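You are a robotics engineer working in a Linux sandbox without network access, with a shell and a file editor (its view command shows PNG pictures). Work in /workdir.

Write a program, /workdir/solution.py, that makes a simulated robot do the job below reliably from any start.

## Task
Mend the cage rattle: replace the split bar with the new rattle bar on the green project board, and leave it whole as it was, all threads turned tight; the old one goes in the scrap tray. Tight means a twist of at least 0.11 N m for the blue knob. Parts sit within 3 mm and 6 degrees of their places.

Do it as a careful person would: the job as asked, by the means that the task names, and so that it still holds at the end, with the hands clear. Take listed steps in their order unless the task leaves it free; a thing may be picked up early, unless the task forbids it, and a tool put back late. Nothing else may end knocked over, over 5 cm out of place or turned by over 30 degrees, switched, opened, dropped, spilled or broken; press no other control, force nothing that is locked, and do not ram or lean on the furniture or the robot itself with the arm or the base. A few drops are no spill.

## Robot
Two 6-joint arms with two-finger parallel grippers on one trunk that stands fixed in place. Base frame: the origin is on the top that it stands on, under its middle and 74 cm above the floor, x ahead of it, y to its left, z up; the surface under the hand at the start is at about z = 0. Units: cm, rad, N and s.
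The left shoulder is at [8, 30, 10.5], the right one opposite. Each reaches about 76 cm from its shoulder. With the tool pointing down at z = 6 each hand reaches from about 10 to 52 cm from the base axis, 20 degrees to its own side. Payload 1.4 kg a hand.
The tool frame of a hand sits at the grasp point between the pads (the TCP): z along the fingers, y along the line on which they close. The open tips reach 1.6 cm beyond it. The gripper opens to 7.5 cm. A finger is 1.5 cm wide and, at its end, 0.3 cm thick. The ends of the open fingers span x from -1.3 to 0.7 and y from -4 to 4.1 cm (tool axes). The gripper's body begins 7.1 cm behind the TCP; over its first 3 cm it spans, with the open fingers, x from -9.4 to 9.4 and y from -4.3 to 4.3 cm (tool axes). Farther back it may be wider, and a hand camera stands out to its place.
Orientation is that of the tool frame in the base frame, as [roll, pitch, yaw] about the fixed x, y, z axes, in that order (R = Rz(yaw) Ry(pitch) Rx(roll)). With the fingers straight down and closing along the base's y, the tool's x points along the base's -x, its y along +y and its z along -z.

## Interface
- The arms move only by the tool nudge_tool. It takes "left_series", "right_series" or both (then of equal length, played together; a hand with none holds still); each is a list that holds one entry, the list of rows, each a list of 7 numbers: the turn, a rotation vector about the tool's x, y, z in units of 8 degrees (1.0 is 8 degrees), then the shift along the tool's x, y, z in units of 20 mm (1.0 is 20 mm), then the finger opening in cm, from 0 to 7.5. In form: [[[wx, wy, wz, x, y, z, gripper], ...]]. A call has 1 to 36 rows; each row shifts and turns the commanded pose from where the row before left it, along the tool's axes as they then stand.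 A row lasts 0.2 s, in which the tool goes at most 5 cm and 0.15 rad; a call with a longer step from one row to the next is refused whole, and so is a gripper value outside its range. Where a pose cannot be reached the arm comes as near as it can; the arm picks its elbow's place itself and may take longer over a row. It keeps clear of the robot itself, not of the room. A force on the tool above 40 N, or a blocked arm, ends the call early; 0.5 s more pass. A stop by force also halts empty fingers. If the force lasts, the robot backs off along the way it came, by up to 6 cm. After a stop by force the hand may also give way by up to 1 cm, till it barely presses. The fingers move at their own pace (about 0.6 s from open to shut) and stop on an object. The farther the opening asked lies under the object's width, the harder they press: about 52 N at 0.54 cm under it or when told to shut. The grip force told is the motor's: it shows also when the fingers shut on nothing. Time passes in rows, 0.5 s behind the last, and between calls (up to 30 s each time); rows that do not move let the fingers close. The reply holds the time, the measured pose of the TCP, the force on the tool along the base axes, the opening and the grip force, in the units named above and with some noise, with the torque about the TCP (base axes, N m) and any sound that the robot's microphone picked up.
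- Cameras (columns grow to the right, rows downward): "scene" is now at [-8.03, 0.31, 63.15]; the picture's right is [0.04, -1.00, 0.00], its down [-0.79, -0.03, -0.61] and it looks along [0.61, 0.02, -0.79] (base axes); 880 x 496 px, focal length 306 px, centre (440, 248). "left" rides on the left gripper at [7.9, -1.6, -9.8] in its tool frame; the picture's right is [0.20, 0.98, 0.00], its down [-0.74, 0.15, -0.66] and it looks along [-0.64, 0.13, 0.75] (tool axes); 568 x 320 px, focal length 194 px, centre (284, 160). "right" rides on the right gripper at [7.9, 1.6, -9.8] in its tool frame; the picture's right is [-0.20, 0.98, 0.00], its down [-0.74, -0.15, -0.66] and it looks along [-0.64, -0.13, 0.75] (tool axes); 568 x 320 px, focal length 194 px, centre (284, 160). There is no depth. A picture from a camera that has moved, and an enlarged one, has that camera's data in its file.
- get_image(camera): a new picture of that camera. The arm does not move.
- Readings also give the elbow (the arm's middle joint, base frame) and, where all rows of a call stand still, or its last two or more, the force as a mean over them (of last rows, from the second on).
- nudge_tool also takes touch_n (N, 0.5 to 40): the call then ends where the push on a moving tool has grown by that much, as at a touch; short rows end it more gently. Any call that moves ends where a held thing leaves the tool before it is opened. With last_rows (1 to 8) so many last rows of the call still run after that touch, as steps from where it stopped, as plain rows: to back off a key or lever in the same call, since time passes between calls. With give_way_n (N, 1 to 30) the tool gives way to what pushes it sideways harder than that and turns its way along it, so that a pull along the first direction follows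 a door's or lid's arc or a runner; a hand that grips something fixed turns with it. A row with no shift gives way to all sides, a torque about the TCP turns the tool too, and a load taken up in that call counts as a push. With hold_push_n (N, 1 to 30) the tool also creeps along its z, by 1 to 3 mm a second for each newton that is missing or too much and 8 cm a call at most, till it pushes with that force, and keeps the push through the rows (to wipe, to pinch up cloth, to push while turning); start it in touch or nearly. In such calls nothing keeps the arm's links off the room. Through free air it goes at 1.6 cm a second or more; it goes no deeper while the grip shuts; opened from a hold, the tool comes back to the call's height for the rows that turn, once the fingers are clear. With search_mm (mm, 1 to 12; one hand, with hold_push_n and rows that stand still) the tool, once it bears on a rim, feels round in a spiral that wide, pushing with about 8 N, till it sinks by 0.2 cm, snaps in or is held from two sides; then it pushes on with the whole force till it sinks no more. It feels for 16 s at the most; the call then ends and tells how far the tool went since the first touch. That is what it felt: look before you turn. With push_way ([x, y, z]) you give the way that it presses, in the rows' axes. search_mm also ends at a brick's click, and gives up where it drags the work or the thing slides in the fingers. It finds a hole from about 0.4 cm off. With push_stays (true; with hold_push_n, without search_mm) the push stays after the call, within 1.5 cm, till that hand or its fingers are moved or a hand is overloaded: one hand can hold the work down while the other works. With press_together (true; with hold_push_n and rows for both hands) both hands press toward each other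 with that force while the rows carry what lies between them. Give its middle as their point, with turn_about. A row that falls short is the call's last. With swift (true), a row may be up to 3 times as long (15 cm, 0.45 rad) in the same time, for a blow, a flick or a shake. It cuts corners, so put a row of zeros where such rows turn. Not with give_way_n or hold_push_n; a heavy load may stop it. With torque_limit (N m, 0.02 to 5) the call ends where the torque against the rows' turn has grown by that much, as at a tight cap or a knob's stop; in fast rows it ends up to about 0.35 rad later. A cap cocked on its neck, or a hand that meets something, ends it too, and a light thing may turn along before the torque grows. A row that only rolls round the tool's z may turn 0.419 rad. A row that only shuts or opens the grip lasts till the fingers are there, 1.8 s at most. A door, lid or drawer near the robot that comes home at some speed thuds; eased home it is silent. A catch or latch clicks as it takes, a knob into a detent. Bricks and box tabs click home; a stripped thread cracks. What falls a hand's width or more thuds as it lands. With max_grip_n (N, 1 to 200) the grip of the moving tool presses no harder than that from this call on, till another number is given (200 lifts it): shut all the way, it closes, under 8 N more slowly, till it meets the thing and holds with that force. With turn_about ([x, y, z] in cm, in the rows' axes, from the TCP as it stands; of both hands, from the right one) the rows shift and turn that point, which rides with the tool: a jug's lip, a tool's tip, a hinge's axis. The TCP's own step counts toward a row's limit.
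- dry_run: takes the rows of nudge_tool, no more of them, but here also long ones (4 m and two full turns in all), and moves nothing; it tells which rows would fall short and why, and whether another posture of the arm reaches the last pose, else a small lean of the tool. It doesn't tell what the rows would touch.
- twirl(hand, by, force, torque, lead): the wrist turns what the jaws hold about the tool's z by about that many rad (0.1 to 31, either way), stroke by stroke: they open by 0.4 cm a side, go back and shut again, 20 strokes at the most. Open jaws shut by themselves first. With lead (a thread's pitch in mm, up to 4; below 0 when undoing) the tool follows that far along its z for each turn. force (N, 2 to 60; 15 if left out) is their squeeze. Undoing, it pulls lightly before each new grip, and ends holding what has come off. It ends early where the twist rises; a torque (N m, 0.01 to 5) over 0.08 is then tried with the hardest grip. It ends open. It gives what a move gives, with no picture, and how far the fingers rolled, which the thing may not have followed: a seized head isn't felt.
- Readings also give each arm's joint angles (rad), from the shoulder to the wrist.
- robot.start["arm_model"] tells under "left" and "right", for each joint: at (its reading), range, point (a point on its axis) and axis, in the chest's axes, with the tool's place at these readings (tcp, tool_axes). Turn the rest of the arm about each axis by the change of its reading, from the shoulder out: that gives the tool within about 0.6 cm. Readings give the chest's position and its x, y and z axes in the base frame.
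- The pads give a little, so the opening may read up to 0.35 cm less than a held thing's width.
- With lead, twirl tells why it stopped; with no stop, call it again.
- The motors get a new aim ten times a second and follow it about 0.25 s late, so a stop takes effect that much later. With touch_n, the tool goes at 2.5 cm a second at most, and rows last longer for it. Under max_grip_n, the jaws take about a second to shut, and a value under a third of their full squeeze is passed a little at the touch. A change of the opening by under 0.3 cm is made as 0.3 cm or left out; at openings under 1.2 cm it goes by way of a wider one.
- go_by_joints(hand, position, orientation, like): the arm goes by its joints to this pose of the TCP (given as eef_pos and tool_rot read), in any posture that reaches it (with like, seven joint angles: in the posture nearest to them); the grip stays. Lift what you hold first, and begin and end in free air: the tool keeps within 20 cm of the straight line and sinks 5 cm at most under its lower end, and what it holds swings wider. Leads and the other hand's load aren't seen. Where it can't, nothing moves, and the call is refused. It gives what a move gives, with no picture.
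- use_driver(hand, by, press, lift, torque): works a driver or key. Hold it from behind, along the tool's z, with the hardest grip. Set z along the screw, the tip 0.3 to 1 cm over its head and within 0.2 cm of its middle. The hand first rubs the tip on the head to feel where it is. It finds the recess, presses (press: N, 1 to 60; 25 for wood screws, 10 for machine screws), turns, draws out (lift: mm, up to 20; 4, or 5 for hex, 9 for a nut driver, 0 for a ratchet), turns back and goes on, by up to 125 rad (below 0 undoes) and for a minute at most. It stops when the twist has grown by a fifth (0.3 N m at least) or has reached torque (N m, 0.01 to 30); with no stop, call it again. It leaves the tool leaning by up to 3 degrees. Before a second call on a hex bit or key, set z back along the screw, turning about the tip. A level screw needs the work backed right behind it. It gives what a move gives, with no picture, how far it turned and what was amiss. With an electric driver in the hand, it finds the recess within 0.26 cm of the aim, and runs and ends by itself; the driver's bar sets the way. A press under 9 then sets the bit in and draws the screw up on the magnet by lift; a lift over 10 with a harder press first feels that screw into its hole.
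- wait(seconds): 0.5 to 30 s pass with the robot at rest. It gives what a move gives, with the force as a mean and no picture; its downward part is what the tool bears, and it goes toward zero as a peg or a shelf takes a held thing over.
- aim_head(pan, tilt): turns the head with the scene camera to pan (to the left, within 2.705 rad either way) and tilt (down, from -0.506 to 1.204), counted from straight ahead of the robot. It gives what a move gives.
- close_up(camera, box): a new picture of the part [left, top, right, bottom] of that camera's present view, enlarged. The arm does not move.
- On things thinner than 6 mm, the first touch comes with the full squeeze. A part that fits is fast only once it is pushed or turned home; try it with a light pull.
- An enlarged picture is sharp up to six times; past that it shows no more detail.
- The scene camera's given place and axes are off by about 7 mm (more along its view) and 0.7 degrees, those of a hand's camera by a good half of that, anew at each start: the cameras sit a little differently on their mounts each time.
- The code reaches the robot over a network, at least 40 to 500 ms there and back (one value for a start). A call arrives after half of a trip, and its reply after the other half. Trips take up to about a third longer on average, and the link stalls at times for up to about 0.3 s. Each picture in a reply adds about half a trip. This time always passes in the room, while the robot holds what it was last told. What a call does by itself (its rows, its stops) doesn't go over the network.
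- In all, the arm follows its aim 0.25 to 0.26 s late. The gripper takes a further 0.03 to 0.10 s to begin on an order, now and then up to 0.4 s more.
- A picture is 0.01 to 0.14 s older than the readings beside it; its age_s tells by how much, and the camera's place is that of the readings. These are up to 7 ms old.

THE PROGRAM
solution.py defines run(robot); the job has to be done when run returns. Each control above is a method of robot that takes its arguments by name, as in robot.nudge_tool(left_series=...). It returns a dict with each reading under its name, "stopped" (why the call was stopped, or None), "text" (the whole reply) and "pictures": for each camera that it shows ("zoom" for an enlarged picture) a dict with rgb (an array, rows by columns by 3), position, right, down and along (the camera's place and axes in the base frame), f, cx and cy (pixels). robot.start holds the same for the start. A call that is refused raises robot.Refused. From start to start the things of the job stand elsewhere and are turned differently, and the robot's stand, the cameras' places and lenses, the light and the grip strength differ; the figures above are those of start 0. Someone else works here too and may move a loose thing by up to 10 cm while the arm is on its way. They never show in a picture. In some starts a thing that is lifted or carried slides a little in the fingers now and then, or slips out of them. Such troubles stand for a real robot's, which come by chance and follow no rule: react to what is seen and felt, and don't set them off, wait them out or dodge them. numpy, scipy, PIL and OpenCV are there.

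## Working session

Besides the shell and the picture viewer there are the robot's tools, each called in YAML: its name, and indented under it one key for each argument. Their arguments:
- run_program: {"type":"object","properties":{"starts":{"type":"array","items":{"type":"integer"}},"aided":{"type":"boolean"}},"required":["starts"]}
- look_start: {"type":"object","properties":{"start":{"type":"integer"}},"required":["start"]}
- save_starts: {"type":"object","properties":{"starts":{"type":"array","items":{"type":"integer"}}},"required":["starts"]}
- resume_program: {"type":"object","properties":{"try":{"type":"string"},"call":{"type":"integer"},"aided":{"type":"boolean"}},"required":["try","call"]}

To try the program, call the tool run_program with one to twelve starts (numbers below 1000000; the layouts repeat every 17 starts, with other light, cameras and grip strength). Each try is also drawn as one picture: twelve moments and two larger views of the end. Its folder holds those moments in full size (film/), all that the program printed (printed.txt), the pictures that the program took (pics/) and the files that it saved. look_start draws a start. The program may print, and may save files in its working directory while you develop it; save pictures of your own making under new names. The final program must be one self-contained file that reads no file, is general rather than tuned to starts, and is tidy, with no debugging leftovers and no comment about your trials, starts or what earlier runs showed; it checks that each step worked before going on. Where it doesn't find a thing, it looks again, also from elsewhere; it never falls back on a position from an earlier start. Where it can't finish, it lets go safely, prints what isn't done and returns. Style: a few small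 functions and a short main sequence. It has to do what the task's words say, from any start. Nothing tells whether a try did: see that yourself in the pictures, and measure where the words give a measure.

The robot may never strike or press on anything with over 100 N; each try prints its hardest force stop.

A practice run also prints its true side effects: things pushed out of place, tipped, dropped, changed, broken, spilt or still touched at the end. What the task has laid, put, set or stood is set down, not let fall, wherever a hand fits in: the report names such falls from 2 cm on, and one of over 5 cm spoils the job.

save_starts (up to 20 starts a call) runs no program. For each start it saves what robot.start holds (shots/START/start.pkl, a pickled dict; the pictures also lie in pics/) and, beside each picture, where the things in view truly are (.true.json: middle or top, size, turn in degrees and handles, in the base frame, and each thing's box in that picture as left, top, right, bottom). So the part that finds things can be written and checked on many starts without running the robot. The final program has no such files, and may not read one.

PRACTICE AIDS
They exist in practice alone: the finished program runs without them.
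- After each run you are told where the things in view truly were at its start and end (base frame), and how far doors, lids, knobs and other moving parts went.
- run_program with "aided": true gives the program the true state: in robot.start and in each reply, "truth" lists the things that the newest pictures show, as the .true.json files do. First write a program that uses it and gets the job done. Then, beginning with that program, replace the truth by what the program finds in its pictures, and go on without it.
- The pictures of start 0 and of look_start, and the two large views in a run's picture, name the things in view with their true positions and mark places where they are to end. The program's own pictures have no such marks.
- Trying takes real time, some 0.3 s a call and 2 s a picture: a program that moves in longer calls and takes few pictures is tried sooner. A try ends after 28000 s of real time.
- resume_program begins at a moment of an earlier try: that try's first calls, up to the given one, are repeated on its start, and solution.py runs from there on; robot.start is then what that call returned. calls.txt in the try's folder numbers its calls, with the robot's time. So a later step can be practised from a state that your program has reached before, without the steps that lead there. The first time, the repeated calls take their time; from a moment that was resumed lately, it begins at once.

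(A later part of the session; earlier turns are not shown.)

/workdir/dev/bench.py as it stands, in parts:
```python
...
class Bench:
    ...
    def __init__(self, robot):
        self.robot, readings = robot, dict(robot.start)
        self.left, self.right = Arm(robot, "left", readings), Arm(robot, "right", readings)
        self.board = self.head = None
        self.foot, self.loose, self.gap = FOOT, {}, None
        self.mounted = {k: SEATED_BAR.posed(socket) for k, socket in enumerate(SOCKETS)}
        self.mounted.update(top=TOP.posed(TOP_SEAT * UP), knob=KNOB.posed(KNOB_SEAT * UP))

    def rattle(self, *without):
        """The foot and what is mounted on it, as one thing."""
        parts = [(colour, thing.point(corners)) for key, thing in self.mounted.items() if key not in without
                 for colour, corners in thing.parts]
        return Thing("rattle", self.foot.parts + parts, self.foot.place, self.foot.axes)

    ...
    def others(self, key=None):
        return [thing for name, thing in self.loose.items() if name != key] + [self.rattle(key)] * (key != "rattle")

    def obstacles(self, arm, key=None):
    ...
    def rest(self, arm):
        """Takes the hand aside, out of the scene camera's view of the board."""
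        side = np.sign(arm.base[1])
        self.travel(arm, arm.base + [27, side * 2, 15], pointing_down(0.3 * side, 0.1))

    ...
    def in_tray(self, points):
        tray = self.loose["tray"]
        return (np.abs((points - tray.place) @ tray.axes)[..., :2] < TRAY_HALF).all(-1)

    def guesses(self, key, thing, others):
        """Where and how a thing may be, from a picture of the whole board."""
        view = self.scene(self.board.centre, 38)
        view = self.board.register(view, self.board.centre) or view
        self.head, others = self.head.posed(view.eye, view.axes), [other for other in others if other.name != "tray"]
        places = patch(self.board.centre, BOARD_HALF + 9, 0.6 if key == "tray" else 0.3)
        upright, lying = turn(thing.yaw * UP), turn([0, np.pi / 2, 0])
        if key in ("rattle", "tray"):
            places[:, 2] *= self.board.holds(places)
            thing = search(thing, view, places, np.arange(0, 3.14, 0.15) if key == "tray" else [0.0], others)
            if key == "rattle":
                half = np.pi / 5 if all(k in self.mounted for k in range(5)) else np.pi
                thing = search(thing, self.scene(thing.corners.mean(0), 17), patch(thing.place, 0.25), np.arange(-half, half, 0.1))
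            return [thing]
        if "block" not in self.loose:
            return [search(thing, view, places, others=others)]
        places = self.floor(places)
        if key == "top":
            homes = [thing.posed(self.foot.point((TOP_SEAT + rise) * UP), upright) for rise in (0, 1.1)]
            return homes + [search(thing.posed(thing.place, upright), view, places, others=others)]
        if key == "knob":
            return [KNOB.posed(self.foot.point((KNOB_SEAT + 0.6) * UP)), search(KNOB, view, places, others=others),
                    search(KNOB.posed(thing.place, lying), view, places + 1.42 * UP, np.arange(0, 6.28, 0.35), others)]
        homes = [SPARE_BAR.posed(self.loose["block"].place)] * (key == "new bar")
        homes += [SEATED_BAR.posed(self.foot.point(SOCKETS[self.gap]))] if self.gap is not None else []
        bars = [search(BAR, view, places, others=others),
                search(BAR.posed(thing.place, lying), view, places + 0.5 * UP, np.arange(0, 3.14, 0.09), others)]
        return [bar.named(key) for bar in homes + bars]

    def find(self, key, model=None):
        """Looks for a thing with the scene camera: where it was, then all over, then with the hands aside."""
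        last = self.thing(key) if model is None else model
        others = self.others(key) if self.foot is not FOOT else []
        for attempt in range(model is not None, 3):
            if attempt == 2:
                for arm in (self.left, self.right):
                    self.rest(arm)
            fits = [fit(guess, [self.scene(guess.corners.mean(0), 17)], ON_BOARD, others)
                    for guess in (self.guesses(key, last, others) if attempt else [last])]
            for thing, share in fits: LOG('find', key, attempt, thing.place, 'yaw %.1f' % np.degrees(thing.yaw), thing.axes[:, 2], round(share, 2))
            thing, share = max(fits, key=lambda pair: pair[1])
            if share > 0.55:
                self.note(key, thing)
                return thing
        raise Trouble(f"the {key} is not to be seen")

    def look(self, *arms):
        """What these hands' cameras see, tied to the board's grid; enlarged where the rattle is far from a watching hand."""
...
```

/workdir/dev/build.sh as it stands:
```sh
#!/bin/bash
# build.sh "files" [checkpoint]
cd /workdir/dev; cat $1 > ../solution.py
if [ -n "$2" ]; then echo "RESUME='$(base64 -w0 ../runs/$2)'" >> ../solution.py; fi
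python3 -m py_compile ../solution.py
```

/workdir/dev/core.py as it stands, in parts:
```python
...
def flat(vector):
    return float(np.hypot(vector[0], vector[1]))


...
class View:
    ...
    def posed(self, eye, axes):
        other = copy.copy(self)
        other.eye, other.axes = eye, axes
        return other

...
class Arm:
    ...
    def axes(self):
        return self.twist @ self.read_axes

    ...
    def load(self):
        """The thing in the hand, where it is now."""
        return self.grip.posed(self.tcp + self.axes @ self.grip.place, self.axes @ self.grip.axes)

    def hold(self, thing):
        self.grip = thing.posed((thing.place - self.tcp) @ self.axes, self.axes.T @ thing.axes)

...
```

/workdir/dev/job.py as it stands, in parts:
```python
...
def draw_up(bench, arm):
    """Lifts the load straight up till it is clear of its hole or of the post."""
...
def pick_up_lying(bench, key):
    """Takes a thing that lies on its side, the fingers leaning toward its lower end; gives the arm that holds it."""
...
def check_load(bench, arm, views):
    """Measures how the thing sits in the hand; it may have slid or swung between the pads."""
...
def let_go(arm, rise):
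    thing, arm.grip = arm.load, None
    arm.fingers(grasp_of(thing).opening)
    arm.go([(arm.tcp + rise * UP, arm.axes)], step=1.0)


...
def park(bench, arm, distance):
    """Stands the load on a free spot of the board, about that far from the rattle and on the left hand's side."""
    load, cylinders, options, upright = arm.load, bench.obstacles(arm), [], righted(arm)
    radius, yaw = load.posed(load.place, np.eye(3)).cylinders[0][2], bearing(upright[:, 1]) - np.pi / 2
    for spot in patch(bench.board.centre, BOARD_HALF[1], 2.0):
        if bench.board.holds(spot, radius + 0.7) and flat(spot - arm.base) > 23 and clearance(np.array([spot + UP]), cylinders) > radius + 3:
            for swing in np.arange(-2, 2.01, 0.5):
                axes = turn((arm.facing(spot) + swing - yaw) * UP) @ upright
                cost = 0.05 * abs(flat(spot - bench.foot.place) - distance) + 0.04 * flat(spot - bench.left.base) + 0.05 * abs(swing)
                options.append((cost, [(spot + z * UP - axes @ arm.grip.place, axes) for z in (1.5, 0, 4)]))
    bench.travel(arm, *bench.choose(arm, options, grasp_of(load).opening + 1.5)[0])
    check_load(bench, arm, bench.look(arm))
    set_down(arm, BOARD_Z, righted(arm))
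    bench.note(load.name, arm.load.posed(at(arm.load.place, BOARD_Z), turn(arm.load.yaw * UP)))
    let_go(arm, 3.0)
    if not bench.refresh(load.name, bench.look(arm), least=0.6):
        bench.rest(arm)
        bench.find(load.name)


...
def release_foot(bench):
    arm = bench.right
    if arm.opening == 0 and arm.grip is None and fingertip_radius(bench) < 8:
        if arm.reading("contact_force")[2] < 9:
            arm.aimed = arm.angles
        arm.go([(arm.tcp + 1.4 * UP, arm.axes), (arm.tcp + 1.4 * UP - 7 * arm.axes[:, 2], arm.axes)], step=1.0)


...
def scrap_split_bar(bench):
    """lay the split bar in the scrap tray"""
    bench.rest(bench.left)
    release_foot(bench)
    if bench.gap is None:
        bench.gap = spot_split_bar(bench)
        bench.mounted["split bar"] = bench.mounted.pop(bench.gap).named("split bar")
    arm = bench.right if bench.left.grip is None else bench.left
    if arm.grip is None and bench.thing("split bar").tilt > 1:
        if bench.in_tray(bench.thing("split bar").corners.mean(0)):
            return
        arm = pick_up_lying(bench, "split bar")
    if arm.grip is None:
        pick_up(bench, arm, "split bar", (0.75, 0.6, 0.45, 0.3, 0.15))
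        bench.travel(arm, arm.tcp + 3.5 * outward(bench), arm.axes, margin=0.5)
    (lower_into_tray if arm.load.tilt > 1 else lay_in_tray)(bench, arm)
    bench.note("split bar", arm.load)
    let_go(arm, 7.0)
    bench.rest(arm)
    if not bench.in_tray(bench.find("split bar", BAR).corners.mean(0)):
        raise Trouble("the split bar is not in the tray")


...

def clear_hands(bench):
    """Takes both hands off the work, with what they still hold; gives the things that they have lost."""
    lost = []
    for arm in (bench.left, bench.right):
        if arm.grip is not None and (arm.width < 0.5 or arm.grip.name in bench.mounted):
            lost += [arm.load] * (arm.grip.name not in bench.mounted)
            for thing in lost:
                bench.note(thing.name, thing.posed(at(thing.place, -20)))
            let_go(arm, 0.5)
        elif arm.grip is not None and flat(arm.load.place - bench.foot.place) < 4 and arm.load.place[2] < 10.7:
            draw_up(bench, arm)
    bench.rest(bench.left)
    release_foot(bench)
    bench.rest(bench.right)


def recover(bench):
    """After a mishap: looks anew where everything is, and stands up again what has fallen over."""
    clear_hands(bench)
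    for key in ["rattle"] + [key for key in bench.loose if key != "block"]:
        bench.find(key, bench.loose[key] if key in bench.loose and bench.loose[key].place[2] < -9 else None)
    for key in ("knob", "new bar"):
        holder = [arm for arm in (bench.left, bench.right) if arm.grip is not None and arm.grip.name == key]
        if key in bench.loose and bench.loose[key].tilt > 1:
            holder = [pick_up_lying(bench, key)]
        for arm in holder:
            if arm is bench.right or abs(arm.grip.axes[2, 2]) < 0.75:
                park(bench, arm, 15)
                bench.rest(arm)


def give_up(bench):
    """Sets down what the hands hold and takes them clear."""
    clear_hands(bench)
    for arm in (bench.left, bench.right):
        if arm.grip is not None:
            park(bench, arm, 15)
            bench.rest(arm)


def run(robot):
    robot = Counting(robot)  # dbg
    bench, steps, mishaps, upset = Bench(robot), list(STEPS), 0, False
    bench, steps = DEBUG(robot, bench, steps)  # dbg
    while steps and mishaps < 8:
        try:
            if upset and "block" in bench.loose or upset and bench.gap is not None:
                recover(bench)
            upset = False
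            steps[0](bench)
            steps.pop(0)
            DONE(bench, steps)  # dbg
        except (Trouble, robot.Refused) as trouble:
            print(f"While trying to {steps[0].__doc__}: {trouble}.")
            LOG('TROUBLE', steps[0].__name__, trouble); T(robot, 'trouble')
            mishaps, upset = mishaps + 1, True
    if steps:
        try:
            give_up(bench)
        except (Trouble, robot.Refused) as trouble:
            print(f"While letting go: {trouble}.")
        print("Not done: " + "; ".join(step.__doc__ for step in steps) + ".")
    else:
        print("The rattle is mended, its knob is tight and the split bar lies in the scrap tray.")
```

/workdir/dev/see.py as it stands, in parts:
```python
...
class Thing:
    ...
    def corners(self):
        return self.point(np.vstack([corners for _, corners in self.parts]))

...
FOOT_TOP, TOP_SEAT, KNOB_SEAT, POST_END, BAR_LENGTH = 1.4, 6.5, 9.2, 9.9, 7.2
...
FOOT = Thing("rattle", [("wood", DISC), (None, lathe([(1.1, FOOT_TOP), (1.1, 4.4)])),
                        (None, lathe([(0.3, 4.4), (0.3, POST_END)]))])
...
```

```bash
cd /workdir/dev; python3 - <<'EOF'
s=open('bench.py').read()
s=s.replace("self.foot, self.loose, self.gap = FOOT, {}, None","self.foot, self.loose, self.lost, self.gap = FOOT, {}, {}, None")
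s=s.replace("""        return [thing for name, thing in self.loose.items() if name != key] + [self.rattle(key)] * (key != "rattle")
""","""        inside = key in self.loose and "tray" in self.loose and self.in_tray(self.loose[key].corners.mean(0))
        return ([thing for name, thing in self.loose.items() if name != key and not (inside and name == "tray")]
                + [self.rattle(key)] * (key != "rattle"))
""")
s=s.replace("""        self.head, others = self.head.posed(view.eye, view.axes), [other for other in others if other.name != "tray"]
""","""        self.head = self.head.posed(view.eye, view.axes)
""")
s=s.replace("""        others = self.others(key) if self.foot is not FOOT else []
""","""        others = [other for other in self.others(key) if other.name != "tray"]
""")
s=s.replace("half = np.pi / 5 if all(k in self.mounted for k in range(5)) else np.pi","""half = np.pi / 5 if self.gap is None or {self.gap, "split bar"} & set(self.mounted) else np.pi""")
open('bench.py','w').write(s)
s=open('job.py').read()
i=s.index("def clear_hands");j=s.index("def give_up")
s=s[:i]+'''def clear_hands(bench):
    """Takes both hands off the work, with what they still hold."""
    for arm in (bench.left, bench.right):
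        if arm.grip is None:
            continue
        if arm.grip.name in bench.mounted:
            let_go(arm, 0.5)
        elif arm.width < 0.5:
            bench.lost[arm.grip.name] = arm.load
            let_go(arm, 0.5)
        elif flat(arm.load.place - bench.foot.place) < 4 and arm.load.place[2] < bench.foot.place[2] + POST_END:
            draw_up(bench, arm)
    bench.rest(bench.left)
    release_foot(bench)
    bench.rest(bench.right)


def recover(bench):
    """After a mishap: looks anew where everything is, and stands up again what has fallen over."""
    clear_hands(bench)
    for key in ["rattle"] + [key for key in bench.loose if key != "block"]:
        bench.find(key)
    for key in list(bench.lost):
        bench.find(key, bench.lost[key])
        del bench.lost[key]
    for key in ("knob", "new bar"):
        if key in bench.loose and bench.loose[key].tilt > 1:
            pick_up_lying(bench, key)
        for arm in (bench.left, bench.right):
            if arm.grip is not None and arm.grip.name == key and abs(arm.grip.axes[2, 2]) < 0.75:
                park(bench, arm, 15)
                bench.rest(arm)


'''+s[j:]
s=s.replace("""if upset and "block" in bench.loose or upset and bench.gap is not None:""","""if upset and steps[0] is not survey:""")
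s=s.replace("""    (lower_into_tray if arm.load""","""    check_load(bench, arm, bench.look(arm))
    (lower_into_tray if arm.load""")
open('job.py','w').write(s)
EOF
./build.sh "core.py see.py bench.py dbg.py job.py"
```

```text
(no output)
```

run_program:
  starts: [0,1,14]
  aided: true

```text
start 0: the program ran to its end; ended at 1067 s after 728 calls; force stops 0; side effects: none; picture: runs/041_start0/film.png
truly, at the start (base frame, cm): rattle bar middle [26.3, 3.6, 4.8], turned 90.0 degrees; rattle bar middle [26.3, 0.4, 4.8], turned 90.0 degrees; rattle bar middle [28.5, 15.0, 4.4], turned 90.0 degrees; rattle top middle [28.5, 2.0, 8.7], turned 90.0 degrees; blue knob middle [28.5, 2.0, 11.1], turned 90.0 degrees; rattle scrap top [28.5, -12.5, 1.2], turned 90.0 degrees; scrap tray middle [28.5, -12.5, 1.9], turned 90.0 degrees; rattle foot middle [28.5, 2.0, 5.7], turned 90.0 degrees; green project board middle [28.5, 2.0, 1.2], turned 90.0 degrees; pink t-shirt middle [13.9, 50.7, 3.2], its own corners (two of the hem, then the upper outer ends) [[24.1, 53.4, 0.2], [15.2, 54.9, 0.1], [6.6, 57.9, 0.3], [17.7, 41.4, 0.1]], the middle of its top edge [4.3, 47.3, 0.9], 23% lying open
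truly, at the end (base frame, cm): red rattle ring middle [29.0, 1.7, 3.0], turned 93.0 degrees; rattle bar middle [29.7, 4.2, 4.8], turned 88.0 degrees; rattle bar middle [26.8, 3.1, 4.8], turned 91.0 degrees; rattle bar middle [26.9, -0.1, 4.8], turned 92.0 degrees; rattle bar middle [30.0, -0.9, 4.8], turned 91.0 degrees; rattle top middle [29.0, 1.6, 8.7], turned 93.0 degrees; blue knob middle [29.0, 1.6, 11.1], turned 134.0 degrees; split bar middle [28.2, -12.9, 1.7], turned 132.0 degrees; rattle scrap top [28.9, -12.3, 1.2], turned 90.0 degrees; scrap tray middle [28.9, -12.3, 1.9], turned 90.0 degrees; pink t-shirt middle [13.9, 50.7, 3.2], its own corners (two of the hem, then the upper outer ends) [[24.1, 53.4, 0.2], [15.2, 54.9, 0.1], [6.6, 57.9, 0.3], [17.7, 41.4, 0.1]], the middle of its top edge [4.3, 47.3, 0.9], 23% lying open; green project board middle [28.9, 2.2, 1.2], turned 90.0 degrees; rattle foot middle [29.0, 1.6, 5.7], turned 93.0 degrees
While trying to screw the knob on tight: the right hand has lost its hold on the foot.
While trying to screw the knob on tight: the right hand has lost its hold on the foot.
The rattle is mended, its knob is tight and the split bar lies in the scrap tray.

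start 1: the program ran to its end; ended at 1387 s after 748 calls; force stops 0; side effects: none; picture: runs/041_start1/film.png
truly, at the start (base frame, cm): rattle bar middle [31.3, -1.4, 4.8], turned 90.0 degrees; rattle bar middle [31.3, -4.6, 4.8], turned 90.0 degrees; rattle bar middle [33.5, 10.0, 4.4], turned 90.0 degrees; rattle top middle [33.5, -3.0, 8.7], turned 90.0 degrees; blue knob middle [33.5, -3.0, 11.1], turned 90.0 degrees; rattle scrap top [33.5, -17.5, 1.2], turned 90.0 degrees; scrap tray middle [33.5, -17.5, 1.9], turned 90.0 degrees; pink t-shirt middle [18.9, 45.7, 3.2], its own corners (two of the hem, then the upper outer ends) [[29.1, 48.4, 0.2], [20.2, 49.9, 0.1], [11.6, 52.9, 0.3], [22.7, 36.4, 0.1]], the middle of its top edge [9.3, 42.3, 0.9], 23% lying open; rattle foot middle [33.5, -3.0, 5.7], turned 90.0 degrees; green project board middle [33.5, -3.0, 1.2], turned 90.0 degrees
truly, at the end (base frame, cm): red rattle ring middle [33.9, -3.3, 3.0], turned 91.0 degrees; rattle bar middle [34.7, -0.7, 4.8], turned 97.0 degrees; rattle bar middle [31.7, -1.7, 4.8], turned 95.0 degrees; rattle bar middle [31.7, -4.8, 4.8], turned 93.0 degrees; rattle bar middle [34.7, -5.8, 4.8], turned 96.0 degrees; rattle top middle [33.8, -3.2, 8.7], turned 90.0 degrees; blue knob middle [33.9, -3.2, 11.3], turned -15.0 degrees; split bar middle [33.0, -17.9, 1.7], turned 114.0 degrees; rattle scrap top [33.6, -17.7, 1.2], turned 90.0 degrees; scrap tray middle [33.6, -17.7, 1.9], turned 90.0 degrees; pink t-shirt middle [18.9, 45.7, 3.2], its own corners (two of the hem, then the upper outer ends) [[29.1, 48.4, 0.2], [20.2, 49.9, 0.1], [11.6, 52.9, 0.3], [22.7, 36.4, 0.1]], the middle of its top edge [9.3, 42.3, 0.9], 23% lying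 open; rattle foot middle [33.9, -3.2, 5.7], turned 91.0 degrees; green project board middle [33.6, -3.2, 1.2], turned 90.0 degrees
While trying to screw the knob on tight: the right hand has lost its hold on the foot.
While trying to screw the knob on tight: the right hand has lost its hold on the foot.
While trying to screw the knob on tight: the right hand has lost its hold on the foot.
While trying to screw the knob on tight: the right hand has lost its hold on the foot.
While trying to screw the knob on tight: the right hand has lost its hold on the foot.
While trying to screw the knob on tight: the right hand has lost its hold on the foot.
While trying to screw the knob on tight: the right hand has lost its hold on the foot.
While trying to screw the knob on tight: the right hand has lost its hold on the foot.
Not done: screw the knob on tight; take the hands clear and see that the rattle stands whole.

start 14: the program ran to its end; ended at 1053 s after 719 calls; force stops 0; side effects: none; picture: runs/041_start14/film.png
truly, at the start (base frame, cm): red rattle ring middle [38.5, 2.0, 3.0], turned 90.0 degrees; rattle bar middle [36.3, 3.6, 4.8], turned 90.0 degrees; rattle bar middle [36.3, 0.4, 4.8], turned 90.0 degrees; rattle bar middle [38.5, 15.0, 4.4], turned 90.0 degrees; rattle top middle [38.5, 2.0, 8.7], turned 90.0 degrees; blue knob middle [38.5, 2.0, 11.1], turned 90.0 degrees; rattle scrap top [38.5, -12.5, 1.2], turned 90.0 degrees; scrap tray middle [38.5, -12.5, 1.9], turned 90.0 degrees; pink t-shirt middle [23.9, 50.7, 3.2], its own corners (two of the hem, then the upper outer ends) [[34.1, 53.4, 0.2], [25.2, 54.9, 0.1], [16.6, 57.9, 0.3], [27.7, 41.4, 0.1]], the middle of its top edge [14.3, 47.3, 0.9], 23% lying open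; rattle foot middle [38.5, 2.0, 5.7], turned 90.0 degrees; green project board middle [38.5, 2.0, 1.2], turned 90.0 degrees
truly, at the end (base frame, cm): red rattle ring middle [39.6, 1.6, 3.0], turned 84.0 degrees; yellow rattle ring middle [39.6, 1.5, 4.5], turned 84.0 degrees; rattle bar middle [40.9, 4.0, 4.8], turned 78.0 degrees; rattle bar middle [37.7, 3.4, 4.8], turned 80.0 degrees; rattle bar middle [37.3, 0.3, 4.8], turned 84.0 degrees; rattle bar middle [40.2, -1.1, 4.8], turned 82.0 degrees; rattle top middle [39.7, 1.5, 8.7], turned 82.0 degrees; blue knob middle [39.7, 1.6, 11.1], turned 166.0 degrees; split bar middle [38.1, -13.1, 1.7], turned 119.0 degrees; rattle scrap top [38.5, -12.6, 1.2], turned 90.0 degrees; pink t-shirt middle [23.9, 50.7, 3.2], its own corners (two of the hem, then the upper outer ends) [[34.1, 53.4, 0.2], [25.2, 54.9, 0.1], [16.6, 57.9, 0.3], [27.7, 41.4, 0.1]], the middle of its top edge [14.3, 47.3, 0.9], 23% lying open; scrap tray middle [38.5, -12.6, 1.9], turned 90.0 degrees; green project board middle [38.7, 1.8, 1.2], turned 90.0 degrees; rattle foot middle [39.7, 1.6, 5.7], turned 83.0 degrees; coloured pencil middle [-8.1, -51.1, 9.0], turned 20.0 degrees
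While trying to screw the knob on tight: the right hand has lost its hold on the foot.
While trying to screw the knob on tight: the right hand has lost its hold on the foot.
While trying to screw the knob on tight: the right hand has lost its hold on the foot.
The rattle is mended, its knob is tight and the split bar lies in the scrap tray.
```

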